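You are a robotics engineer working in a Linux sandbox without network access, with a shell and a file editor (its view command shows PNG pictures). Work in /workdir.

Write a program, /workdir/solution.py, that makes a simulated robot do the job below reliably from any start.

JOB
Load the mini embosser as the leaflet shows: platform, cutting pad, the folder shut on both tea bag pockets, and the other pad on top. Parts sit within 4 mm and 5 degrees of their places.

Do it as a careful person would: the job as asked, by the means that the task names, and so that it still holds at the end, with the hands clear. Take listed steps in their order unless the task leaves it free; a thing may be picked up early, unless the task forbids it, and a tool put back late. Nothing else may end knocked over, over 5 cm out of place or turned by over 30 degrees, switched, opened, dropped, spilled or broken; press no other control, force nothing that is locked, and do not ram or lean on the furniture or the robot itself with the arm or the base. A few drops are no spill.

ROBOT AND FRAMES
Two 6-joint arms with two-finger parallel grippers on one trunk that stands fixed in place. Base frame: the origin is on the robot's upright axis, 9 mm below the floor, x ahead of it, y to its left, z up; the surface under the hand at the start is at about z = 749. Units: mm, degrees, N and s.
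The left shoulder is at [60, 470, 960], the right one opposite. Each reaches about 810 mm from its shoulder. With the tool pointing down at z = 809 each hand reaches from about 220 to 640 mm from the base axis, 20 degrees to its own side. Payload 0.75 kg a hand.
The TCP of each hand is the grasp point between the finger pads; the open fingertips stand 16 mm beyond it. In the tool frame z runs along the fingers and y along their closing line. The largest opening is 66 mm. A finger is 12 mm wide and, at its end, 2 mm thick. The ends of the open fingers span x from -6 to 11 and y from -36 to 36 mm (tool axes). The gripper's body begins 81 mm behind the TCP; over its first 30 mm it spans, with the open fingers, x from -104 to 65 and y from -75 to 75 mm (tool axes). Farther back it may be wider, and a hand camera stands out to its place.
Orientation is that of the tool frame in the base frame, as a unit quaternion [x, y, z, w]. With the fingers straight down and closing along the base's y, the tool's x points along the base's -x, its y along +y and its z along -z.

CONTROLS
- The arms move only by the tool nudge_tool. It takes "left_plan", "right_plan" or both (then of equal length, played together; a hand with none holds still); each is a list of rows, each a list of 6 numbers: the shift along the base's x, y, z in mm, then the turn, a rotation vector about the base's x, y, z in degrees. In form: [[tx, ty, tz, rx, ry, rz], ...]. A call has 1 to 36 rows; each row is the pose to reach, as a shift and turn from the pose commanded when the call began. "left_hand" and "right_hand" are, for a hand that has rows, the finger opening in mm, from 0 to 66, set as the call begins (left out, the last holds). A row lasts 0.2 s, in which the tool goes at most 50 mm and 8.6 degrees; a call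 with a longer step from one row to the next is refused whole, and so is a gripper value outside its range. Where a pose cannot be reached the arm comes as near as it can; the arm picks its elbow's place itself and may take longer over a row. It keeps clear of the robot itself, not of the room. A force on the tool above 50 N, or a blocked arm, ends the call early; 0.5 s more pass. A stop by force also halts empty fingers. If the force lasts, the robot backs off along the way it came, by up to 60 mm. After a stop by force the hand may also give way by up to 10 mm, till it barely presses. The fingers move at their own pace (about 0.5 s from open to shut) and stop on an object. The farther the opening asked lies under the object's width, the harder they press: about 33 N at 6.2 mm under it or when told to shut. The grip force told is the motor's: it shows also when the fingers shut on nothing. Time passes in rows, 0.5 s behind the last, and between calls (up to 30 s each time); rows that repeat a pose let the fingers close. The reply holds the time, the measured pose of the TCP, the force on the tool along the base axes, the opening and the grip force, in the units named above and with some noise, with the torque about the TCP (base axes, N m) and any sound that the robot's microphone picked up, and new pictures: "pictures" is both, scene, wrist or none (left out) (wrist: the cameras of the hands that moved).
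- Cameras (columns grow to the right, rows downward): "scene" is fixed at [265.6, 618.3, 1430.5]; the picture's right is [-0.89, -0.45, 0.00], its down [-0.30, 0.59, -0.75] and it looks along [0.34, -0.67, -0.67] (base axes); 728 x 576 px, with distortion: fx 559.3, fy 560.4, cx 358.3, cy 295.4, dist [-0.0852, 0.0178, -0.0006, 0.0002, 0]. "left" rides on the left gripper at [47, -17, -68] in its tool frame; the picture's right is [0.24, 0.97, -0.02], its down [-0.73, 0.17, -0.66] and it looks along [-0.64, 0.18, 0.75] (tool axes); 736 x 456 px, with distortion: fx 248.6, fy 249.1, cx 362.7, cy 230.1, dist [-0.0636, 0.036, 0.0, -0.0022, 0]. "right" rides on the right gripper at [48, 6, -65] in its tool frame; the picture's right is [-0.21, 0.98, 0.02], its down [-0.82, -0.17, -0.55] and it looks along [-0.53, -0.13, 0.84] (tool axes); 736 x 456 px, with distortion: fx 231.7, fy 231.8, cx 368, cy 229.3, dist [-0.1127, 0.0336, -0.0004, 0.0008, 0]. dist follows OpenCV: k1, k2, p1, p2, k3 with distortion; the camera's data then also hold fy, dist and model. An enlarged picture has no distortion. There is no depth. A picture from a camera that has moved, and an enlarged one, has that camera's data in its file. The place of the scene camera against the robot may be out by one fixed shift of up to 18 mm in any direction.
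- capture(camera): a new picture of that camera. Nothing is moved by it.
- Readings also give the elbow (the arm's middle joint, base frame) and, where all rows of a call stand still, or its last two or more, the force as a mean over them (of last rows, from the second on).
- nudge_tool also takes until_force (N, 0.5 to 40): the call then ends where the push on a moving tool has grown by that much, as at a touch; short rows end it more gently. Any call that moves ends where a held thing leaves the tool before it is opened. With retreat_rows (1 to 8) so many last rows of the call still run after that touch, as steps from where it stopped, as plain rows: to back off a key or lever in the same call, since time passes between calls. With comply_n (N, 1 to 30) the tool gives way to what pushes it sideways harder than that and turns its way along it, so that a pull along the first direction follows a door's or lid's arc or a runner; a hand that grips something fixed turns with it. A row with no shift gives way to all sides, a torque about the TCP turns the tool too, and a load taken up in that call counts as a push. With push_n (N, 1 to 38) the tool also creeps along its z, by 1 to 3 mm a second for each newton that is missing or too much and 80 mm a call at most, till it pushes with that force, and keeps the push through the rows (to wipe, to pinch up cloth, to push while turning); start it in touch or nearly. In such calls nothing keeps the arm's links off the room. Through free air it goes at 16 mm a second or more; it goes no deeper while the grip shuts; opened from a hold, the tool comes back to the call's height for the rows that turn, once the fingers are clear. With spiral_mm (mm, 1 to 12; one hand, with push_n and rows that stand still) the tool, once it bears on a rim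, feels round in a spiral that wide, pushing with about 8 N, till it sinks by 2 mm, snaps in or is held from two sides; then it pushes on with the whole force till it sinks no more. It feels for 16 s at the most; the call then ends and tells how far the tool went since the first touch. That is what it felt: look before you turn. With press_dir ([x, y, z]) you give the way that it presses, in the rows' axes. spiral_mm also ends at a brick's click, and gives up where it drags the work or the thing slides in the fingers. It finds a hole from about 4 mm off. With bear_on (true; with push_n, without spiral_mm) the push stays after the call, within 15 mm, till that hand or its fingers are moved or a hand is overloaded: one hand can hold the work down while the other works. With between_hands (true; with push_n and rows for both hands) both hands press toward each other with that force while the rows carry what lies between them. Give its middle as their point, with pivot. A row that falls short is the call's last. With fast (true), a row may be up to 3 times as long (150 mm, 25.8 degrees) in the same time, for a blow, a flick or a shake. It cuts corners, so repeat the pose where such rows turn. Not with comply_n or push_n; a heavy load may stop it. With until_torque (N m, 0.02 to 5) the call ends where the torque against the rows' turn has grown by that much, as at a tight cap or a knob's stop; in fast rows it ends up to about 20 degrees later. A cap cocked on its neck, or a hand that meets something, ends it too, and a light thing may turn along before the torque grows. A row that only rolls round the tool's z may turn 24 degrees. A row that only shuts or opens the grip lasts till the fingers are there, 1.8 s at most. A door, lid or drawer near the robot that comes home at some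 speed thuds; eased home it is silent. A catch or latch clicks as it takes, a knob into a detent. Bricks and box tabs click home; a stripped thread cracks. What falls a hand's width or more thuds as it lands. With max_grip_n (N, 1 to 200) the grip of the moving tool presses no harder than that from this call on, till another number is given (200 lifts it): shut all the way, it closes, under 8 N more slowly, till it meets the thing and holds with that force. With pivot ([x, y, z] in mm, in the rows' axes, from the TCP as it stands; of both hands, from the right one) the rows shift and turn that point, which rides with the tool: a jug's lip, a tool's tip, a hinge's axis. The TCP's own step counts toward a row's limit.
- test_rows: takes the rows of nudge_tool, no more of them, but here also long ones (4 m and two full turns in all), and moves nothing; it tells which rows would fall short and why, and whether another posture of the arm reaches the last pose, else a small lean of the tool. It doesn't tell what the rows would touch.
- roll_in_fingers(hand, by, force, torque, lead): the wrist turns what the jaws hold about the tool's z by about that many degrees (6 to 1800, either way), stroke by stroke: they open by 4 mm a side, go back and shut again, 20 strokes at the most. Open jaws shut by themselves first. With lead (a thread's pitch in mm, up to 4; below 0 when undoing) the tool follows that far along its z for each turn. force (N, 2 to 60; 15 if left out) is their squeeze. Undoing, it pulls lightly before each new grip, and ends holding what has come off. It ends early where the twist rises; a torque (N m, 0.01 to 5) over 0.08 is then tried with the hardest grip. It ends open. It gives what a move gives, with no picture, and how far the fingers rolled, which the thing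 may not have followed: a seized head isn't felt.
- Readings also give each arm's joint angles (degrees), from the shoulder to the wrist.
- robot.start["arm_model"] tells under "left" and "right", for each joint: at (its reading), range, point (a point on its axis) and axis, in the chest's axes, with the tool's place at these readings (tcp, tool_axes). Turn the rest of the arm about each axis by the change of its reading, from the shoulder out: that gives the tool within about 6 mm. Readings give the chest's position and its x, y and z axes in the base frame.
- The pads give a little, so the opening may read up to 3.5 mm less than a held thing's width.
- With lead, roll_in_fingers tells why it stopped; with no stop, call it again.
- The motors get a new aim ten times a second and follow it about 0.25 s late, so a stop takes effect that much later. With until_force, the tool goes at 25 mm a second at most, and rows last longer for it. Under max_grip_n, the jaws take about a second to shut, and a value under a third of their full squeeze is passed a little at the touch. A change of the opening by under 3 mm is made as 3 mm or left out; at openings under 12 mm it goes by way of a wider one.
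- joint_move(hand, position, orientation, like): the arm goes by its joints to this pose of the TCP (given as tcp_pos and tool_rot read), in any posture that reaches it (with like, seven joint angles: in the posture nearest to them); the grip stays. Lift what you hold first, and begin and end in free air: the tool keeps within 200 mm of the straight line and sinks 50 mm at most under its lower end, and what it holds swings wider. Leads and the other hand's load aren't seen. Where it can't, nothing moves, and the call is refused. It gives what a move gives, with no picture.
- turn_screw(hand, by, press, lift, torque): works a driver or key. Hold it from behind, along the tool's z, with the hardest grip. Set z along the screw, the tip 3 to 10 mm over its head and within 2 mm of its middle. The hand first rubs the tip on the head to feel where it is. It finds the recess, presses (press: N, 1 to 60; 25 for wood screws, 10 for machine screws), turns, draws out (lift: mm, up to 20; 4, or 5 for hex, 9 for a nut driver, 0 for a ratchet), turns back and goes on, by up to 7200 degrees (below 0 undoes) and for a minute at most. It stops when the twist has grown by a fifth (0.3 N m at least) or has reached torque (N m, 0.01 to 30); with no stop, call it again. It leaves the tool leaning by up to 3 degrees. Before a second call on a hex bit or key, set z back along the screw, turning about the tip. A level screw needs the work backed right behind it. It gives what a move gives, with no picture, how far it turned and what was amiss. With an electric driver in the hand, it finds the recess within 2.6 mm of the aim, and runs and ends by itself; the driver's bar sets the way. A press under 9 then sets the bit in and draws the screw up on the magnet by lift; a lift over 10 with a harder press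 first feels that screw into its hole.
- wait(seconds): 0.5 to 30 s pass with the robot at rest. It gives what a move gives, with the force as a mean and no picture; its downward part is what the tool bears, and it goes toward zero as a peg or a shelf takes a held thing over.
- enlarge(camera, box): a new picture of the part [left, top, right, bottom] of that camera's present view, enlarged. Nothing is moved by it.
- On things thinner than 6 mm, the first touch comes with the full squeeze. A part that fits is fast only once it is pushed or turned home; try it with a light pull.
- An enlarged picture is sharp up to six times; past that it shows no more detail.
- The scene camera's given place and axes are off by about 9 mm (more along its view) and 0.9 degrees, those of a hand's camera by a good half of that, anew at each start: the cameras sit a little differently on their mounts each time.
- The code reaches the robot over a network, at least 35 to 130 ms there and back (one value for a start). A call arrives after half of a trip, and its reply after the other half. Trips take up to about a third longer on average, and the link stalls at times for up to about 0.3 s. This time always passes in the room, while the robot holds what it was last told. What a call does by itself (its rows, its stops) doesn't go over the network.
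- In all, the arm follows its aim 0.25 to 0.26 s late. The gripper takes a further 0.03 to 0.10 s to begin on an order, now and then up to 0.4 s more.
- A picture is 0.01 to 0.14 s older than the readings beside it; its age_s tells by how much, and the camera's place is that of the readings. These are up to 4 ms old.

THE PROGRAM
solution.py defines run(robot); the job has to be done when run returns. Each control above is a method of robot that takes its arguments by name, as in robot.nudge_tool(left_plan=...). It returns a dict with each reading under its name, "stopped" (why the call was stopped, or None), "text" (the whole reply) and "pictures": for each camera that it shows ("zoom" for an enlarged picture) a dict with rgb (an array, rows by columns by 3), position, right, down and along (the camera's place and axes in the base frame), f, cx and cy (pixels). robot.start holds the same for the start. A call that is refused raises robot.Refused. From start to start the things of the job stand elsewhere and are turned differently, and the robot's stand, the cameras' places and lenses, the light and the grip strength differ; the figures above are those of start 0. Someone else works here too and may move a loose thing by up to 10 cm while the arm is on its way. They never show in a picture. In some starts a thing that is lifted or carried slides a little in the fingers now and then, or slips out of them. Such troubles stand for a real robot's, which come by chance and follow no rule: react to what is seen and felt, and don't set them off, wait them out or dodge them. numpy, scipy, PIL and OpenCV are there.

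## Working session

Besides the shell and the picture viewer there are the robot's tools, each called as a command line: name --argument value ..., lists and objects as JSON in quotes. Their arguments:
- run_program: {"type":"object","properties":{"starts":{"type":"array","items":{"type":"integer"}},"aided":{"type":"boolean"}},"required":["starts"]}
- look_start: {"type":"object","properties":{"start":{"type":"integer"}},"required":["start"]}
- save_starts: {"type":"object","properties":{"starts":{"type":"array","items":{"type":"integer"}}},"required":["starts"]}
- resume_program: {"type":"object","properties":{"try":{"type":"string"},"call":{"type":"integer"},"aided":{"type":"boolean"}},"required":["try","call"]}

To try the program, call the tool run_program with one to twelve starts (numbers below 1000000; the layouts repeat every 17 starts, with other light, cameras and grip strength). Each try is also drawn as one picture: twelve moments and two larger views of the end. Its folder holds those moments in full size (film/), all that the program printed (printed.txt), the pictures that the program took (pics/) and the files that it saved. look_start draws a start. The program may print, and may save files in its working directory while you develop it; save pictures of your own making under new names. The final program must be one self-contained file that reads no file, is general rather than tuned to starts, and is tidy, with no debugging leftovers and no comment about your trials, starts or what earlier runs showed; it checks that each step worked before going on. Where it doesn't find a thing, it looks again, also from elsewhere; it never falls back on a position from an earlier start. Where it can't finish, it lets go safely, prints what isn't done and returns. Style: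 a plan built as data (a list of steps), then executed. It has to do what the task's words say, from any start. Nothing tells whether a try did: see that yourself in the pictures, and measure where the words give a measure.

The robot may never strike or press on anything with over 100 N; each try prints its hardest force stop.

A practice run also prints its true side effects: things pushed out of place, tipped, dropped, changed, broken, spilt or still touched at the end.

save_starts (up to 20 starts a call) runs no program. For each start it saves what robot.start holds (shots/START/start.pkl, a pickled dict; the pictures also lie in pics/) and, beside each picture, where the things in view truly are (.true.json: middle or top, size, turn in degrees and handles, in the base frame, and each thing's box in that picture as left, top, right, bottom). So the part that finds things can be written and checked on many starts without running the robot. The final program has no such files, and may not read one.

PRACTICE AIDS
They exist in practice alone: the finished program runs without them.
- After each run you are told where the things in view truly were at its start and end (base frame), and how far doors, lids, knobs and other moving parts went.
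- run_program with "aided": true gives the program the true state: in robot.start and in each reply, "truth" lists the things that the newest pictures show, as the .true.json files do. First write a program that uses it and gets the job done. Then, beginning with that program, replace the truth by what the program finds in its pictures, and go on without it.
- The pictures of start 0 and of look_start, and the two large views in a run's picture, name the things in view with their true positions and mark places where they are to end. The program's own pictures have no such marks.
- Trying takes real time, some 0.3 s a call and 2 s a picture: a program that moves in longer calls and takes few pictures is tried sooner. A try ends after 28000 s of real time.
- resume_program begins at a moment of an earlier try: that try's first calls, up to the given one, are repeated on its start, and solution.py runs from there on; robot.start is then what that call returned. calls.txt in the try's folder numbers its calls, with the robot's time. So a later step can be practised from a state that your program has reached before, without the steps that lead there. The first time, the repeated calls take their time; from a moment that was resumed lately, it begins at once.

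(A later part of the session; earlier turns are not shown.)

View /workdir/my/a.png

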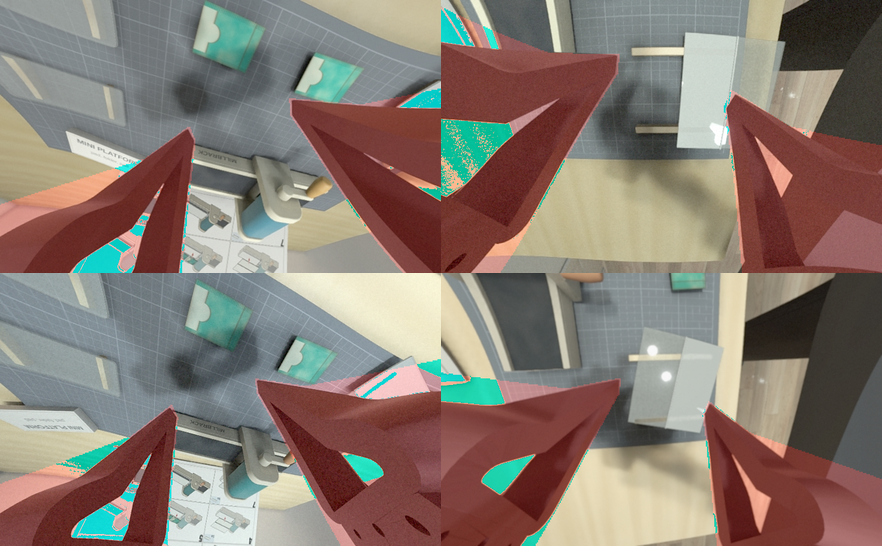

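```bash
cd /workdir && cat build.sh && ls src runs && wc -l src/* && cat src/a_head.py src/a2_const.py src/b_geom.py src/c_view.py
```

```text
#!/bin/bash
# usage: build.sh [extra files] ; concatenates src + extras into solution.py
cd /workdir; cat src/a_head.py $(LC_ALL=C ls src/*.py | grep -v a_head) "$@" > solution.py; python3 -m py_compile solution.py
runs:
002_start0
003_start6
004_start6
005_start0
006_start13
006_start2
006_start4
006_start8
007_start2
008_start2

src:
a2_const.py
a_head.py
b_geom.py
c_view.py
d2_edges.py
d_grid.py
e_kin.py
f_calib.py
g_arm.py
   21 src/a2_const.py
   13 src/a_head.py
   66 src/b_geom.py
   67 src/c_view.py
   67 src/d2_edges.py
  196 src/d_grid.py
   54 src/e_kin.py
   96 src/f_calib.py
  219 src/g_arm.py
  799 total
"""Loads the mini embosser: platform, pad, open folder, two pockets, flap shut, top pad.

Lengths are in mm and angles in degrees. Poses are 4 x 4 matrices. The board frame has its
origin in the middle of the project board's top, u (x) along the embosser toward its infeed
end, v (y) away from the robot and z up. The hand cameras find their own pose in that frame
from the board's printed grid, which makes up for the arms' loose readings.
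"""
import cv2
import numpy as np
from scipy import ndimage
from scipy.optimize import least_squares
from scipy.spatial.transform import Rotation

# The board and the embosser that is fixed on it, in the board frame.
BOARD_HALF = (330.0, 160.0)
GRID_HALF = (320.0, 150.0)
GRID_CELL = 10.0
BED_ENDS = (-200.0, 75.0)
BED_V = 75.0
RAIL_INNER, RAIL_OUTER, RAIL_TOP = 30.4, 38.0, 33.5

# The hands: the middle of the fingertips' ends in the tool frame, and the joints' dead bands.
TIP = (2.5, 0.0, 16.0)
WIDE_OPEN = 66.0
DEAD_BAND = (.16, 1.05, .36, .15, .16, .05)
JOINT_JITTER = (.1, .1, .16, .18, .15, .18)
# A finger's outline as its camera sees it, in the tip frame with y counted from the jaw's face:
# start, end and the way out, for its end, its inner edge and two stretches of its outer edge.
FINGER_OUTLINE = (((4.2, 1.2, 2.7), (-3.9, -.3, -2.2), (0, -1, 1)),
                  ((-3.4, -.2, .3), (-17.6, 4.0, -36.7), (0, -1, 0)),
                  ((4.1, 3.8, .3), (7.3, 16.0, -21.3), (1, 0, 0)),
                  ((8.1, 19.1, -26.7), (20.0, 30.0, -46.0), (1, 0, 0)))
# The middle of the space that the hands work in, in the base frame; the search for the board starts there.
WORKSPACE = (440.0, -60.0, 755.0)

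# ---------------------------------------------------------------- geometry

def rot(vector):
    """Rotation matrix of a rotation vector in degrees."""
    return cv2.Rodrigues(np.radians(np.asarray(vector, float)))[0]


def rotvec(matrix):
    return np.degrees(Rotation.from_matrix(matrix[:3, :3]).as_rotvec())


def pose(place=(0, 0, 0), axes=None):
    out = np.eye(4)
    out[:3, 3] = place
    if axes is not None:
        out[:3, :3] = axes
    return out


def flat(u, v, z, yaw=0.0):
    return pose((u, v, z), rot((0, 0, yaw)))


def inv(frame):
    return pose(-frame[:3, :3].T @ frame[:3, 3], frame[:3, :3].T)


def carry(frame, points):
    return np.asarray(points, float) @ frame[:3, :3].T + frame[:3, 3]


def moved(frame, step):
    """The frame shifted by step[:3] and turned about its own origin by step[3:]."""
    return pose(frame[:3, 3] + step[:3], rot(step[3:]) @ frame[:3, :3])


def between(start, end):
    """The step that takes one frame to another."""
    return np.r_[end[:3, 3] - start[:3, 3], rotvec(end[:3, :3] @ start[:3, :3].T)]


def shifted(frame, u=0.0, v=0.0, z=0.0):
    return pose((u, v, z)) @ frame


def yaw_of(frame):
    return float(np.degrees(np.arctan2(frame[1, 0], frame[0, 0])))


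def tilt_of(frame):
    return float(np.degrees(np.arccos(np.clip(frame[2, 2], -1, 1))))


def wrap(value, period=360.0):
    return (value + period / 2) % period - period / 2


def norm(vector):
    return np.linalg.norm(vector, axis=-1)


def unit(vector):
    vector = np.asarray(vector, float)
    return vector / np.maximum(norm(vector), 1e-9)[..., None]


# ---------------------------------------------------------------- pictures

class View:
    """One picture with its lens; `frame` is the camera's pose in the frame of the work."""

    def __init__(self, picture):
        self.rgb = np.asarray(picture["rgb"])[..., :3].astype(np.float32)
        self.rows, self.cols = self.rgb.shape[:2]
        self.focal = np.array([picture["f"], picture.get("fy") or picture["f"]], float)
        self.centre = np.array([picture["cx"], picture["cy"]], float)
        dist = picture.get("dist")
        self.dist = np.zeros(5) if dist is None else np.array(dist, float)
        axes = np.array([picture["right"], picture["down"], picture["along"]], float).T
        self.told = pose(picture["position"], Rotation.from_matrix(axes).as_matrix())
        self.frame = self.told
        self.clear = np.ones((self.rows, self.cols), bool)
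        self.log = np.log(self.rgb + 12)
        corners = np.array([[0, 0], [self.cols, 0], [0, self.rows], [self.cols, self.rows]])
        self.widest = (self.rays(corners)[:, :2] ** 2).sum(1).max() * 1.2

    def distort(self, x, y):
        k1, k2, p1, p2, k3 = self.dist
        r2 = x * x + y * y
        gain = 1 + r2 * (k1 + r2 * (k2 + r2 * k3))
        return (x * gain + 2 * p1 * x * y + p2 * (r2 + 2 * x * x),
                y * gain + p1 * (r2 + 2 * y * y) + 2 * p2 * x * y)

    def rays(self, pixels):
        """Directions of pixels in the camera's frame, with z = 1."""
        k1, k2, _, _, k3 = self.dist
        goal = (np.asarray(pixels, float) - self.centre) / self.focal
        radii = np.linspace(0, 3, 600)
        seen = np.maximum.accumulate(radii * (1 + k1 * radii ** 2 + k2 * radii ** 4 + k3 * radii ** 6))
        aim = goal
        for _ in range(3):
            plain = unit(aim) * np.interp(norm(aim), seen, radii)[:, None]
            aim = aim + goal - np.stack(self.distort(*plain.T), 1)
        return np.c_[plain, np.ones(len(plain))]

    def pixels(self, points, frame=None):
        """Where points of the work's frame show; far outside the picture if they do not."""
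        local = carry(inv(self.frame if frame is None else frame), points)
        depth = np.maximum(local[..., 2], 1e-3)
        x, y = local[..., 0] / depth, local[..., 1] / depth
        out = np.stack(self.distort(x, y), -1) * self.focal + self.centre
        out[x * x + y * y > self.widest] = -1e4
        return out

    def shows(self, pixels, margin=2):
        col, row = pixels[..., 0], pixels[..., 1]
        inside = (col > margin) & (col < self.cols - 1 - margin) & (row > margin) & (row < self.rows - 1 - margin)
        return inside & self.clear[np.where(inside, row + .5, 0).astype(int), np.where(inside, col + .5, 0).astype(int)]

    def sample(self, image, pixels):
        return cv2.remap(image, pixels.astype(np.float32), None, cv2.INTER_LINEAR, borderMode=cv2.BORDER_REPLICATE)

    def on_plane(self, pixels, z=0.0):
        rays = self.rays(pixels) @ self.frame[:3, :3].T
        return self.frame[:3, 3] + rays * ((z - self.frame[2, 3]) / np.minimum(rays[:, 2], -1e-3))[:, None]

    def from_above(self, plane, half_u, half_v, cell):
        """The picture laid out on a plane round its origin (rows along y), and where it is valid."""
        u, v = np.meshgrid(np.arange(-half_u, half_u + .01, cell), np.arange(-half_v, half_v + .01, cell))
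        pixels = self.pixels(carry(plane, np.dstack([u, v, np.zeros_like(u)])))
        return self.sample(self.rgb, pixels), self.shows(pixels)
```

```bash
cd /workdir && cat src/d2_edges.py src/d_grid.py
```

```text
# ---------------------------------------------------------------- edges of known shapes

def stroke(start, end, outward, spacing=4.0, trim=2.0):
    """Probes along a straight edge: each is a point, a point 1 mm on, and a point 1 mm outside."""
    start, end = np.asarray(start, float), np.asarray(end, float)
    length, way = norm(end - start), unit(end - start)
    points = start + np.linspace(trim, length - trim, max(2, int(length / spacing)))[:, None] * way
    return np.stack([points, points + way, points + np.asarray(outward, float)], 1)


def edge_profiles(view, probes, reach):
    """Colour slopes across the probes, outward; also their pixels, normals and which are in sight."""
    at, on, out = np.moveaxis(view.pixels(probes), 1, 0)
    way = unit(on - at)
    normal = way[:, ::-1] * (-1, 1)
    normal *= np.where(((out - at) * normal).sum(1) < 0, -1, 1)[:, None]
    line = at[:, None] + np.arange(-reach - 1, reach + 1.01, .5)[:, None] * normal[:, None]
    seen = view.shows(line).all(1)
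    colour = np.mean([view.sample(view.log, line + slide * way[:, None]) for slide in (-3, -1.5, 0, 1.5, 3)], 0)
    return colour[:, 4:] - colour[:, :-4], at, normal, seen


def find_edges(view, probes, reach, sense=0, floor=.03):
    """The edge within `reach` pixels of each probe: its pixel, its normal, whether found, whether in sight.

    A sense of 1 asks for a brighter inside, -1 for a darker one, 0 for any change of colour.
    """
    slopes, at, normal, seen = edge_profiles(view, probes, reach)
    power = -sense * slopes.mean(2) if sense else norm(slopes) / np.sqrt(3)
    steps = np.linspace(-reach, reach, power.shape[1])
    crest = np.zeros_like(power, bool)
    crest[:, 1:-1] = (power[:, 1:-1] >= power[:, 2:]) & (power[:, 1:-1] > power[:, :-2]) & (power[:, 1:-1] > floor)
    best = (crest * np.sqrt(np.abs(power)) * np.exp(-(steps / reach) ** 2)).argmax(1).clip(1, len(steps) - 2)
    before, peak, after = (power[np.arange(len(best)), best + i] for i in (-1, 0, 1))
    offset = steps[best] + .25 * np.clip((after - before) / np.maximum(2 * peak - before - after, 1e-6), -1, 1)
    return at + offset[:, None] * normal, normal, seen & crest.any(1), seen


def fit_edges(views, shape, start, doubt, reaches=(6, 4, 3), sense=0, floor=.03):
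    """Fits the numbers of shape(numbers, view) -> probes to the edges in the views.

    Gives the numbers, their standard errors and, for each probe, how often it was met and was in sight.
    """
    start, doubt = np.asarray(start, float), np.asarray(doubt, float)
    numbers, nudges = start.copy(), np.eye(len(start)) * .01
    for reach in reaches:
        slopes, misses, found, seen = [], [], [], []
        for view in views:
            probes = shape(numbers, view)
            pixels, normal, hit, visible = find_edges(view, probes, reach, sense, floor)
            here = view.pixels(probes[:, 0])
            slopes.append(np.array([((view.pixels(shape(numbers + nudge, view)[:, 0]) - here) * normal).sum(1) / .01
                                    for nudge in nudges]).T * hit[:, None])
            misses.append(((pixels - here) * normal).sum(1))
            found.append(hit)
            seen.append(visible)
        slope, miss, hit = np.vstack(slopes), np.concatenate(misses), np.concatenate(found)
        step = np.zeros(len(start))
        for width in np.geomspace(reach, .8, 8):
            weight = hit / (1 + ((miss - slope @ step) / width) ** 2) ** 2
            information = slope.T @ (slope * weight[:, None]) + np.diag(doubt ** -2.0)
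            step = np.linalg.solve(information, slope.T @ (weight * miss) - (numbers - start) / doubt ** 2)
        numbers = numbers + step
    met = (hit & (np.abs(miss - slope @ step) < 1.3)).reshape(len(views), -1)
    return numbers, np.sqrt(np.diag(np.linalg.inv(information))), met.sum(0), np.sum(seen, 0)


# ---------------------------------------------------------------- the board's grid

def thin_lines(view):
    """Points on thin bright lines over a dull ground: rays, normals of their planes of sight, strength."""
    smooth = cv2.GaussianBlur(np.log(view.rgb.mean(2) + 12), (0, 0), 1.1)
    gy, gx = np.gradient(smooth)
    xx = cv2.Sobel(smooth, cv2.CV_32F, 2, 0, ksize=3, scale=.25)
    yy = cv2.Sobel(smooth, cv2.CV_32F, 0, 2, ksize=3, scale=.25)
    xy = np.gradient(gx, axis=0)
    spread = np.hypot((xx - yy) / 2, xy)
    bend = spread - (xx + yy) / 2
    weight = np.clip(bend, 0, .05)
    a, b, total = (cv2.GaussianBlur(part * weight, (0, 0), 1.8) for part in ((yy - xx) / 2, -xy, spread))
    angle = np.arctan2(b, a) / 2
    nx, ny = np.cos(angle), np.sin(angle)
    offset = (gx * nx + gy * ny) / np.maximum(bend, 1e-6)
    colour = cv2.blur(view.log, (7, 7))
    box = np.ones((7, 7), np.uint8)
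    ground = cv2.morphologyEx(smooth, cv2.MORPH_OPEN, np.ones((9, 9), np.uint8))
    even = cv2.morphologyEx(ground, cv2.MORPH_GRADIENT, box) < .25
    keep = ((np.abs(offset) < .55) & (bend > .004) & (np.hypot(a, b) > .7 * total) & even & view.clear
            & (colour.max(2) - colour.min(2) < .5))
    keep[:3] = keep[-3:] = keep[:, :3] = keep[:, -3:] = False
    _, labels, stats, _ = cv2.connectedComponentsWithStats(keep.astype(np.uint8))
    keep &= stats[labels, cv2.CC_STAT_AREA] >= 4
    row, col = np.nonzero(keep)
    stride = len(row) // 9000 + 1
    row, col = row[::stride], col[::stride]
    across = np.c_[nx[row, col], ny[row, col]]
    pixels = np.c_[col, row] + across * offset[row, col, None]
    rays = unit(view.rays(pixels))
    along = unit(unit(view.rays(pixels + across[:, ::-1] * (-1, 1))) - rays)
    return rays, unit(np.cross(rays, along)), (smooth - ground)[row, col]


def line_skew(rays, normals):
    """For lines given in board axes: which coordinate each keeps, and its angle to that family."""
    skew = normals[:, :2] / np.sqrt(np.maximum(1 - rays[:, :2] ** 2, 1e-3))
    runs = np.abs(skew).argmin(1)
    return 1 - runs, skew[np.arange(len(runs)), runs]


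def grid_rotation(rays, normals, axes, doubt):
    """Turns the camera till the lines run along the board's axes."""
    first = axes
    for width in np.radians(np.geomspace(max(2 * doubt, 4), 3, 12)):
        seen, planes = rays @ axes.T, normals @ axes.T
        keeps, skew = line_skew(seen, planes)
        runs = np.eye(3)[1 - keeps]
        slope = np.cross(planes, runs) / np.sqrt(np.maximum(1 - (seen * runs).sum(1) ** 2, 1e-3))[:, None]
        weight = np.exp(-.5 * (skew / width) ** 2) * (seen[:, 2] < -.2)
        hold = 100 / doubt ** 2
        step = np.linalg.solve(slope.T @ (slope * weight[:, None]) + hold * np.eye(3),
                               -slope.T @ (weight * np.degrees(skew)) - hold * rotvec(axes @ first.T))
        axes = rot(step) @ axes
    return axes


def grid_hits(lines, frame, focal, slack):
    """The line points that may be the grid's: places, the coordinate each keeps, mm a pixel, strength."""
    rays, normals, strength = lines
    seen = rays @ frame[:3, :3].T
    keeps, skew = line_skew(seen, normals @ frame[:3, :3].T)
    reach = -frame[2, 3] / np.minimum(seen[:, 2], -1e-3)
    places = frame[:3, 3] + seen * reach[:, None]
    sideways = seen[np.arange(len(keeps)), keeps]
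    blur = reach / focal * np.hypot(sideways, seen[:, 2]) / np.maximum(-seen[:, 2], 1e-3) * rays[:, 2]
    use = ((seen[:, 2] < -.2) & (np.abs(skew) < .17) & (blur < 2.2)
           & (np.abs(places[:, :2]) < np.array(GRID_HALF) + slack).all(1))
    return places[use], keeps[use], blur[use], strength[use]


def grid_polish(lines, frame, focal, slack, doubt, seed=None):
    """Pulls the camera onto the nearest grid lines, working outward from a seed if there is one.

    Gives its pose, the information matrix, and how many points of each family bear it out.
    """
    first, hold = frame, np.diag(1 / np.repeat(doubt, 3) ** 2)
    information, support = np.zeros((6, 6)), np.zeros(2)
    rounds = [] if seed is None else [(radius, 1.3) for radius in (35, 45, 55, 70, 85, 105, 130, 170, 220)]
    for radius, width in rounds + [(None, width) for width in (1.5, 1.0, .7, .4, .2, .2)]:
        places, keeps, blur, _ = grid_hits(lines, frame, focal, slack)
        if len(places) < 20:
            break
        index = np.arange(len(keeps))
        miss = wrap(places[index, keeps], GRID_CELL)
        arm = places - frame[:3, 3]
        pull = np.eye(3)[keeps]
        pull[:, 2] = -arm[index, keeps] / arm[:, 2]
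        slope = np.c_[pull, np.radians(np.cross(arm, pull))]
        weight = np.exp(-.5 * miss ** 2 / (width ** 2 + (.5 * blur) ** 2)) / (.1 + blur) ** 2 / 8
        if radius:
            weight *= norm(places - seed) < radius
        information = slope.T @ (slope * weight[:, None])
        frame = moved(frame, np.linalg.solve(information + hold,
                                             -slope.T @ (weight * miss) - hold @ between(first, frame)))
        band = .25 + .5 * blur
        support = np.bincount(keeps, (np.abs(miss) < band) - 2 * band / GRID_CELL, 2)
    return frame, information, support


def lock_on_grid(lines, prior, focal, doubt):
    """The camera's pose over the grid, right but for a whole number of cells."""
    slack = 2 * doubt[0] + 6 * doubt[1]
    rays = lines[0] @ prior[:3, :3].T
    places = prior[:2, 3] - rays[:, :2] * prior[2, 3] / np.minimum(rays[:, 2:], -1e-3)
    near = (np.abs(places) < np.array(GRID_HALF) + slack).all(1)
    lines = [part[near] for part in lines]
    guesses = [prior[:3, :3]] if doubt[1] < 2 else []
    for yaw in (0, -20, 20) if doubt[1] > 5 else (0,):
        axes = grid_rotation(lines[0], lines[1], rot((0, 0, yaw)) @ prior[:3, :3], doubt[1])
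        if all(norm(rotvec(axes @ other.T)) > .5 for other in guesses):
            guesses.append(axes)
    best = (None, None, np.zeros(2))
    for axes in guesses:
        places, keeps, _, _ = grid_hits(lines, pose(prior[:3, 3], axes), focal, slack)
        if len(places) < 60:
            continue
        spots = places[::len(places) // 60]
        around = np.exp(-.5 * (norm(spots[:, None] - places) / 35) ** 2)
        density = np.minimum(around @ keeps, around @ (1 - keeps))
        scales = 1 + np.linspace(-1, 1, 41) * min(3 * min(doubt[0], 14) / prior[2, 3], .25)
        for _ in range(2):
            spot = density.argmax()
            density = density * (1 - around[spot, ::len(places) // 60] ** .3)
            waves = np.array([np.exp(2j * np.pi / GRID_CELL * np.outer(scales, places[keeps == axis, axis] - prior[axis, 3]))
                              @ around[spot, keeps == axis] for axis in range(2)])
            peak = np.abs(waves).sum(0).argmax()
            foot = prior[:2, 3] + wrap(-np.angle(waves[:, peak]) / (2 * np.pi) * GRID_CELL - prior[:2, 3], GRID_CELL)
            eye = np.r_[foot, prior[2, 3] * scales[peak]]
            found = grid_polish(lines, pose(eye, axes), focal, slack, (15, 1.5),
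                                eye + (spots[spot] - prior[:3, 3]) * scales[peak])
            if found[2].sum() > best[2].sum():
                best = found
    return best[0] if best[2].min() > 60 else None


def bold_votes(lines, frame, focal):
    """For each axis, how bold the lines of each of the five phases are."""
    places, keeps, blur, strength = grid_hits(lines, frame, focal, np.inf)
    votes = np.zeros((2, 5))
    for axis in range(2):
        count = places[:, axis] / GRID_CELL
        use = (keeps == axis) & (np.abs(wrap(count, 1)) < .07)
        if use.sum() > 10:
            phase = np.round(count[use]).astype(int) % 5
            bold = strength[use] * np.maximum(blur[use], .3)
            votes[axis] = np.bincount(phase, np.sign(bold - np.median(bold)), 5) / (np.bincount(phase, minlength=5) + 30)
    return votes


def landmark_votes(view, frame, shifts):
    """For each shift of the board, how well its outline and the embosser's rails match the picture."""
    (u, v), (first, last) = BOARD_HALF, BED_ENDS
    rim = np.vstack([stroke((-u, side * v, 0), (u, side * v, 0), (0, side, 0), 25) for side in (-1, 1)]
                    + [stroke((side * u, -v, 0), (side * u, v, 0), (side, 0, 0), 15) for side in (-1, 1)])
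    rails = np.vstack([stroke((first, BED_V + side * RAIL_INNER, RAIL_TOP), (last, BED_V + side * RAIL_INNER, RAIL_TOP),
                              (0, -side, 0), 12, 4) for side in (-1, 1)]
                      + [stroke((end, BED_V + side * RAIL_INNER, RAIL_TOP), (end, BED_V + side * RAIL_OUTER, RAIL_TOP),
                                (way, 0, 0), 1.2, 3) for side in (-1, 1) for end, way in ((first, -1), (last, 1))])
    votes = 0
    for probes, bright in ((rim, False), (rails, True)):
        inner, outer = (view.pixels(probes[:, 0] + side * (probes[:, 2] - probes[:, 0]) + shifts[:, None], frame)
                        for side in (-3.5, 3.5))
        change = view.sample(view.log, inner) - view.sample(view.log, outer)
        met = change.mean(2) > .5 if bright else norm(change) > .6
        votes = votes + ((2 * met - 1) * (view.shows(inner) & view.shows(outer))).sum(1)
    return votes


def find_camera(view, prior, doubt):
    """The camera's pose over the board, from a prior that is off by about doubt = (mm, degrees).

    Gives the pose and its information matrix, or None where the picture leaves it open.
    """
    lines, focal, frame = thin_lines(view), view.focal[0], prior
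    if len(lines[0]) < 60:
        return None
    if doubt[0] + 3 * doubt[1] > 2.5:
        frame = lock_on_grid(lines, prior, focal, doubt)
        if frame is None:
            return None
        span = int(min(3 * doubt[0] / GRID_CELL + 2, 22))
        steps = np.mgrid[-span:span + 1, -span:span + 1, 0:1].reshape(3, -1).T
        bold = bold_votes(lines, frame, focal)
        off = norm(frame[:2, 3] - steps[:, :2] * GRID_CELL - prior[:2, 3]) / (doubt[0] + 1)
        score = (landmark_votes(view, frame, steps * GRID_CELL) - off ** 2
                 + 12 * (bold[0, steps[:, 0] % 5] + bold[1, steps[:, 1] % 5]))
        second, best = np.argsort(score)[-2:]
        if score[best] < max(score[second] + 6, 10):
            return None
        frame = shifted(frame, *(-steps[best] * GRID_CELL))
    frame, information, support = grid_polish(lines, frame, focal, 1, (3, 1))
    return (frame, information) if support.min() > 40 else None
```

```bash
cd /workdir && cat src/e_kin.py src/f_calib.py src/g_arm.py dev.py mont.py
```

```text
# ---------------------------------------------------------------- the arms' geometry

class Chain:
    """Kinematics of one arm's six real joints, in the base frame."""

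    def __init__(self, start, side):
        model = start["arm_model"][side]
        self.real = [i for i, (low, high) in enumerate(model["range"]) if high > low]
        chest = np.array(start["chest position"], float)
        self.at = np.array(model["at"], float)[self.real]
        self.limits = np.array(model["range"], float)[self.real]
        self.points = np.array(model["point"], float)[self.real] + chest
        self.axes = unit(np.array(model["axis"], float)[self.real])
        self.tool = pose(model["tcp"] + chest, Rotation.from_matrix(np.array(model["tool_axes"]).T).as_matrix())

    def links(self, joints):
        """The tool's pose, with a point on each joint's axis and the axes."""
        frame, points, axes = np.eye(4), [], []
        for point, axis, angle in zip(self.points, self.axes, joints - self.at):
            points.append(carry(frame, point))
            axes.append(frame[:3, :3] @ axis)
            turn = rot(axis * angle)
            frame = frame @ pose(point - turn @ point, turn)
        return frame @ self.tool, np.array(points), np.array(axes)

    def forward(self, joints):
        return self.links(joints)[0]

    def jacobian(self, joints):
        """The tool's pose, and its step for one degree of each joint."""
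        tool, points, axes = self.links(joints)
        return tool, np.c_[np.radians(np.cross(axes, tool[:3, 3] - points)), axes].T

    def sag(self, joints):
        """By how much the joints' commands have to lead to bear the arm's weight."""
        tool, points, axes = self.links(joints)
        weights = np.array([points[1] + points[2], points[2] + points[4], points[4] + tool[:3, 3]]) / 2
        moment = [np.cross(weights[first:] - points[joint], (0, 0, -1)).sum(0) @ axes[joint]
                  for joint, first in ((1, 0), (2, 1))]
        return np.array([0, -.0011 * moment[0] - .55, -.0021 * moment[1] + .4, 0, .5, 0])

    def solve(self, goal, joints):
        """Joint angles for a pose, starting from the given ones, and by how much they miss it."""
        scale = np.array([1, 1, 1, 3, 3, 3.0])
        for _ in range(40):
            tool, slope = self.jacobian(joints)
            miss, slope = between(tool, goal) * scale, slope * scale[:, None]
            if norm(miss) < .01:
                break
            step = np.linalg.solve(slope.T @ slope + .002 * np.eye(6), slope.T @ miss)
            joints = joints + step * min(1, 15 / np.abs(step).max())
        return joints, float(norm(miss))


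class Calibration:
    """Learns where the fingertips truly are over the board for given joint readings.

    Its numbers: a correction of the board's pose (6), the joints' zero errors (6), a correction
    of the camera's mount (6).
    """

    SPREAD = np.array([100, 100, 15, .4, .4, 10] + [2, .5, .5, 4.5, 2, 2.5] + [5, 4, 6, .4, .4, .4], float)

    def __init__(self, chain, board, mount):
        self.chain, self.board, self.told_mount = chain, board, mount
        self.numbers = np.zeros(18)
        self.covariance = np.diag(self.SPREAD ** 2)
        self.sightings = []
        self.finger_sightings = []

    @property
    def mount(self):
        """The camera in the tip frame."""
        return moved(self.told_mount, self.numbers[12:])

    @property
    def base(self):
        """The robot's base in the board frame."""
        return inv(moved(self.board, self.numbers[:6]))

    def tip(self, joints):
        return self.base @ self.chain.forward(joints + self.numbers[6:12]) @ pose(TIP)

    def joints_for(self, tip, near):
        zero = self.numbers[6:12]
        joints, miss = self.chain.solve(inv(self.base) @ tip @ inv(pose(TIP)), near + zero)
        return joints - zero, miss

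    def camera(self, joints):
        """The camera's pose in the board frame, and its step for each of the numbers."""
        tool, points, axes = self.chain.links(joints + self.numbers[6:12])
        camera = tool @ pose(TIP) @ self.mount
        eye, turn = camera[:3, 3], self.base[:3, :3]
        slope = np.zeros((6, 18))
        slope[:3, :3] = slope[3:, 3:6] = -np.eye(3)
        slope[:3, 3:6] = -np.radians(np.cross(np.eye(3), eye - self.board[:3, 3] - self.numbers[:3])).T
        slope[:, 6:12] = np.c_[np.radians(np.cross(axes, eye - points)), axes].T
        slope[:3, 12:15] = slope[3:, 15:] = tool[:3, :3]
        return self.base @ camera, np.vstack([turn @ slope[:3], turn @ slope[3:]])

    def doubt(self, joints):
        """How far the camera's predicted pose may be off, as (mm, degrees)."""
        slope = self.camera(joints)[1]
        spread = np.sqrt(np.diag(slope @ self.covariance @ slope.T))
        return spread[:3].max() + .3, spread[3:].max() + .1

    def add(self, joints, camera, information):
        floor = np.diag(np.repeat([.2, .07], 3) ** 2)
        weight = np.linalg.inv(np.linalg.inv(information + 1e-4 * np.eye(6)) + floor)
        self.sightings.append((joints, camera, weight))
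        self.refit()

    def refit(self):
        for limit in (1e4, 300, 30, 12) if len(self.sightings) < 12 else (30, 12):
            information = np.diag(self.SPREAD ** -2)
            pull = -self.numbers / self.SPREAD ** 2
            terms = [(np.eye(18)[12:], between(self.mount, mount), weight) for mount, weight in self.finger_sightings]
            for joints, camera, weight in self.sightings:
                predicted, slope = self.camera(joints)
                terms.append((slope, between(predicted, camera), weight))
            for slope, miss, weight in terms:
                weight = weight / (1 + miss @ weight @ miss / limit)
                information += slope.T @ weight @ slope
                pull += slope.T @ weight @ miss
            self.covariance = np.linalg.inv(information)
            self.numbers = self.numbers + self.covariance @ pull

    def add_fingers(self, views):
        """Pins the camera's mount down by the fingers' outlines in these views."""
        mount = self.mount

        def outline(step, view):
            probes = np.vstack([stroke(*edge, spacing=2.5, trim=1.5) for edge in FINGER_OUTLINE[:3]])
            probes = np.vstack([(probes + (0, view.opening / 2, 0)) * (1, side, 1) for side in (-1, 1)])
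            return carry(view.frame @ inv(moved(mount, step)), probes)

        masks = [view.clear for view in views]
        for view in views:
            view.clear = np.ones_like(view.clear)
        step, _, met, seen = fit_edges(views, outline, np.zeros(6), (1.5, 1.5, 1.5, .1, .1, .3), (10, 6, 3), -1, .08)
        for view, mask in zip(views, masks):
            view.clear = mask
        if met.sum() > .35 * seen.sum():
            to_tip = np.eye(6)
            to_tip[:3, 3:] = np.radians(np.cross(np.eye(3), -mount[:3, 3])).T
            weight = to_tip.T @ np.diag(np.array([.4, .2, .5, 3, 3, .4]) ** -2.0) @ to_tip
            self.finger_sightings = [(moved(mount, step), weight)]
            self.refit()


# ---------------------------------------------------------------- moving an arm

class Trouble(Exception):
    """A step did not go as planned."""


def tip_pose(place, yaw=0.0, lean=0.0, roll=0.0):
    """Fingers down and closing along v, camera toward -u; lean takes the wrist toward +u, roll toward -v."""
    return pose(place, rot((0, 0, yaw)) @ rot((roll, 0, 0)) @ np.diag([-1.0, 1, -1]) @ rot((0, lean, 0)))


def line_of(start, end, step, turn):
    """Poses from one to the other, the first left out."""
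    way = between(start, end)
    count = int(max(1, np.ceil(norm(way[:3]) / step), np.ceil(norm(way[3:]) / turn)))
    return [moved(start, way * (i + 1) / count) for i in range(count)]


class Arm:
    """One arm, steered by the true pose of its fingertips in the board frame."""

    def __init__(self, robot, side):
        self.robot, self.side = robot, side
        self.chain = Chain(robot.start, side)
        self.read(robot.start)
        view = View(robot.start["pictures"][side])
        self.sight = unit(view.rays(np.mgrid[:view.rows:2, :view.cols:2][::-1].reshape(2, -1).T + .5)).astype(np.float32)
        self.sight = self.sight.reshape((view.rows + 1) // 2, -1, 3)
        self.model = Calibration(self.chain, flat(*WORKSPACE, -90), inv(self.tool @ pose(TIP)) @ view.told)
        self.command = self.joints + self.chain.sag(self.joints)
        self.heading = np.zeros(6)
        # For each joint: its steady lag, its dead band and its passing jitter, with their covariance.
        self.servo = np.c_[np.zeros(6), DEAD_BAND, np.zeros(6)]
        self.servo_doubt = np.array([np.diag([.4, .03 + .12 * band, jitter]) ** 2
                                     for band, jitter in zip(DEAD_BAND, JOINT_JITTER)])

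    def read(self, reply):
        side = self.side
        self.tool = pose(reply[side + "_tcp_pos"], Rotation.from_quat(reply[side + "_tool_rot"]).as_matrix())
        self.joints = self.chain.solve(self.tool, np.array(reply[side + "_joint angles"], float)[self.chain.real])[0]
        self.opening = float(reply[side + "_opening"])
        self.squeeze = float(reply[side + "_grip_force"])

    @property
    def tip(self):
        return self.model.tip(self.joints)

    def posture(self, goal):
        """The joints for a pose, with elbow up and wrist unflipped; None if it is out of easy reach."""
        tool = inv(self.model.base) @ goal
        shoulder = self.chain.points[1]
        hand = norm(self.chain.tool[:3, 3] - self.chain.points[4]) + TIP[2]
        reach = tool[:3, 3] - tool[:3, 2] * hand - shoulder
        if norm(reach) > 602:
            return None
        swing = np.degrees(np.arctan2(reach[1], reach[0]))
        seed = np.array([swing * self.chain.axes[0, 2], 35, 80, 0, 66, 0])
        first = self.model.tip(seed)
        first_axes = rot(np.degrees(np.cross(first[:3, 2], goal[:3, 2]))) @ first[:3, :3]
        spin = self.chain.links(seed)[2][5] @ self.chain.forward(seed)[:3, 2]
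        seed[5] = spin * yaw_of(first_axes.T @ goal[:3, :3])
        joints, miss = seed, 0.0
        for via in line_of(self.model.tip(seed), goal, 100, 20):
            joints, miss = self.model.joints_for(via, joints)
        joints[5] = wrap(joints[5])
        return joints if miss < .1 and self.easy(joints, 3.5) else None

    def easy(self, joints, margin):
        limits = self.chain.limits
        return bool((joints > limits[:, 0] + margin).all() and (joints < limits[:, 1] - margin).all()
                    and joints[2] > 20 + 3 * margin)

    def move(self, *goals, step=25.0, turn=6.0, grip=None, look=False, **options):
        """Goes through the poses along straight lines; gives a picture from the end if asked to look."""
        path, joints, here = [], self.joints, self.tip
        for goal in goals:
            for via in line_of(here, goal, step, turn):
                joints, miss = self.model.joints_for(via, joints)
                if miss > 1 or not self.easy(joints, 0):
                    raise Trouble(f"the {self.side} arm cannot reach {np.round(via[:3, 3])}")
                path.append(joints)
            here = goal
        return self.follow(path, grip, look, **options)

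    def swing(self, goal, floor, look=False, grip=None):
        """Goes to a pose by the joints, so that the wrist unwinds; the tips keep above `floor` on the way."""
        end = self.posture(goal)
        if end is None:
            raise Trouble(f"the {self.side} arm cannot reach {np.round(goal[:3, 3])}")
        start, origin = self.joints, self.tip[:3, 3]
        count = int(max(2, np.abs(end - start).max() / 6, norm(goal[:3, 3] - origin) / 25)) + 1
        path = []
        for share in np.linspace(0, 1, count + 1)[1:]:
            joints = start + (end - start) * share
            via = self.model.tip(joints)
            via[:3, 3] = origin + (goal[:3, 3] - origin) * share
            via[2, 3] = max(via[2, 3], min(floor, goal[2, 3] + 25 * count * (1 - share)))
            straight, miss = self.model.joints_for(via, joints)
            path.append(straight if miss < 1 and self.easy(straight, 0) else joints)
        return self.follow(path, grip, look)

    def follow(self, path, grip=None, look=False, **options):
        """Plays joint angles, leading each joint by its dead band."""
        if np.abs(path[-1] - ([self.joints] + path)[-2]).max() > 1:
            before = ([self.joints] + path)[-2]
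            path = path[:-1] + [before + (path[-1] - before) * share for share in (.55, .85, 1)]
        commands, heading, last = [], self.heading, self.joints
        for count, joints in enumerate(path):
            turned = np.where(np.abs(joints - last) > .04, np.sign(joints - last), heading)
            lead = self.servo[:, 0] + self.servo[:, 1] * turned + self.servo[:, 2] * .75 * .9 ** count
            if np.abs(turned - heading)[1] > .5:
                commands.append(last + self.chain.sag(last) + lead - .15 * self.servo[:, 1] * turned)
            commands.append(joints + self.chain.sag(joints) + lead)
            heading, last = turned, np.where(np.abs(joints - last) > .04, joints, last)
        start = self.joints
        reply = self.send(commands, grip, look, **options)
        self.learn(heading, start, len(path))
        return self.picture(reply) if look else None

    def send(self, commands, grip, look, **options):
        side, reply = self.side, None
        poses, here = [], self.chain.forward(self.command)
        for command in commands:
            poses += line_of(here, self.chain.forward(command), 45, 7)
            here = poses[-1]
        poses.append(here)
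        if grip is not None:
            options[side + "_hand"] = float(np.clip(grip, 0, WIDE_OPEN))
        origin = self.chain.forward(self.command)
        while poses:
            rows = []
            while poses and len(rows) < 36 and (not rows or norm(np.array(rows[-1][3:])) < 100):
                here = poses.pop(0)
                rows.append(between(origin, here).tolist())
            if look and not poses:
                options["pictures"] = "wrist"
            reply = self.robot.nudge_tool(**{side + "_plan": rows}, **options)
            self.read(reply)
            origin = here
            if reply["stopped"]:
                self.command = self.joints + self.chain.sag(self.joints) + self.servo[:, 0]
                self.servo_doubt[:, 0, 0] += 1
                self.heading = np.zeros(6)
                raise Trouble(f"the {side} arm was stopped: {reply['stopped']}")
        self.command = commands[-1]
        return reply

    def learn(self, heading, start, rows):
        """Updates each joint's lag and dead band from where it came to rest."""
        lag = self.command - self.joints - self.chain.sag(self.joints)
        travel = self.joints - start
        fade = .75 * .9 ** (rows - 1)
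        for j in range(6):
            decay = np.diag([1, 1, fade])
            state = decay @ self.servo[j]
            drift = min(.03 + .012 * np.abs(travel).max(), .3)
            doubt = decay @ self.servo_doubt[j] @ decay + np.diag(
                [drift ** 2, (.25 * drift * DEAD_BAND[j]) ** 2, JOINT_JITTER[j] ** 2 * (1 - fade ** 2)])
            slack = (lag[j] - state[0] - state[2]) / state[1]
            self.heading[j] = heading[j] if abs(travel[j]) > .05 or rows > 3 else np.clip(slack, -1, 1)
            if abs(self.heading[j]) == 1:
                row = np.array([1, self.heading[j], 1])
                gain = doubt @ row / (row @ doubt @ row + .04 ** 2)
                state = state + gain * (lag[j] - row @ state)
                doubt = doubt - np.outer(gain, row @ doubt)
            state[1] = np.clip(state[1], .5 * DEAD_BAND[j], 1.6 * DEAD_BAND[j])
            self.servo[j], self.servo_doubt[j] = state, doubt

    def settle(self, goal, within=(1.0, .6, .7), tries=7):
        """Corrects the pose till it is within these distances (along, across the jaws, up) of the goal."""
        across = unit(goal[:3, 1] * (1, 1, 0))
        axes = np.array([np.cross(across, (0, 0, 1)), across, (0, 0, 1)])
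        for attempt in range(tries + 1):
            miss = between(self.tip, goal)
            off = max((np.abs(axes @ miss[:3]) / within).max(), abs(miss[5]) / within[1], norm(miss[3:]) / (2 * within[1]))
            if off < 1 + .08 * attempt or attempt == tries:
                return off
            self.move(goal, step=8)

    def jaws(self, opening, look=False, **options):
        """Sets the fingers and waits for them."""
        if look:
            options["pictures"] = "wrist"
        reply = self.robot.nudge_tool(**{self.side + "_plan": [[0.0] * 6] * 4,
                                         self.side + "_hand": float(np.clip(opening, 0, WIDE_OPEN))}, **options)
        self.read(reply)
        return self.picture(reply) if look else None

    def look(self):
        return self.picture(self.robot.capture(camera=self.side))

    def picture(self, reply):
        """The hand camera's view with its pose in the board frame; each one also betters the calibration."""
        view = View(reply["pictures"][self.side])
        view.opening = self.opening
        view.clear = ~cv2.resize(self.finger_mask().astype(np.uint8), (view.cols, view.rows),
                                 interpolation=cv2.INTER_NEAREST).astype(bool)
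        found = find_camera(view, self.model.camera(self.joints)[0], self.model.doubt(self.joints))
        if found is not None:
            self.model.add(self.joints, *found)
        view.located, view.joints = found is not None, self.joints
        view.frame, view.tip = self.model.camera(self.joints)[0], self.tip
        return view

    def finger_mask(self):
        to_camera = inv(self.model.mount)
        margin = .012 if self.model.finger_sightings else .05
        mask = np.zeros(self.sight.shape[:2], bool)
        for side in (-1, 1):
            inside = []
            for start, end, outward in FINGER_OUTLINE:
                start, end, out = carry(to_camera, (np.array([start, end, np.add(start, outward)])
                                                    + (0, self.opening / 2, 0)) * (1, side, 1))
                normal = unit(np.cross(start, end))
                inside.append(self.sight @ (normal * np.sign(normal @ out)).astype(np.float32) < margin)
            mask |= inside[0] & inside[1] & (inside[2] | inside[3])
        return mask

import glob,pickle,json,time,sys
from mont import mont
for _f in ['src/a_head.py']+[f for f in sorted(glob.glob('src/*.py')) if f!='src/a_head.py']:
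    exec(compile(open(_f).read(),_f,'exec'))
np.set_printoptions(precision=2,suppress=True,linewidth=200)
def board_of(truth):
    b=[t for t in truth if 'board' in t['name']][0]
    return flat(*b['centre'],b['yaw'])
def u8(a,g=1): return np.clip(a*g,0,255).astype(np.uint8)
def reading(r,h): return pose(r[h+'_tcp_pos'],Rotation.from_quat(r[h+'_tool_rot']).as_matrix())
def draw(v,probes,im=None,col=(255,0,0),r=8):
    if im is None: im=u8(255*(v.rgb/255)**.7)
    pts=probes[:,0] if np.ndim(probes)==3 else probes
    for p in v.pixels(pts):
        if p[0]>-100: cv2.circle(im,tuple(np.round(p*8).astype(int).tolist()),r,col,-1,cv2.LINE_AA,3)
    return im
import sys
from PIL import Image
def mont(files,out,cols=2,scale=1):
    ims=[Image.open(f).convert('RGB') if isinstance(f,str) else Image.fromarray(f) for f in files]
    ims=[i.resize((int(i.width*scale),int(i.height*scale)),Image.LANCZOS) for i in ims]
    w=max(i.width for i in ims);h=max(i.height for i in ims)
    rows=(len(ims)+cols-1)//cols
    M=Image.new('RGB',(w*cols,h*rows))
    for k,i in enumerate(ims): M.paste(i,((k%cols)*w,(k//cols)*h))
    M.save(out)
if __name__=='__main__':
    mont(sys.argv[4:],sys.argv[1],int(sys.argv[2]),float(sys.argv[3]))
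```

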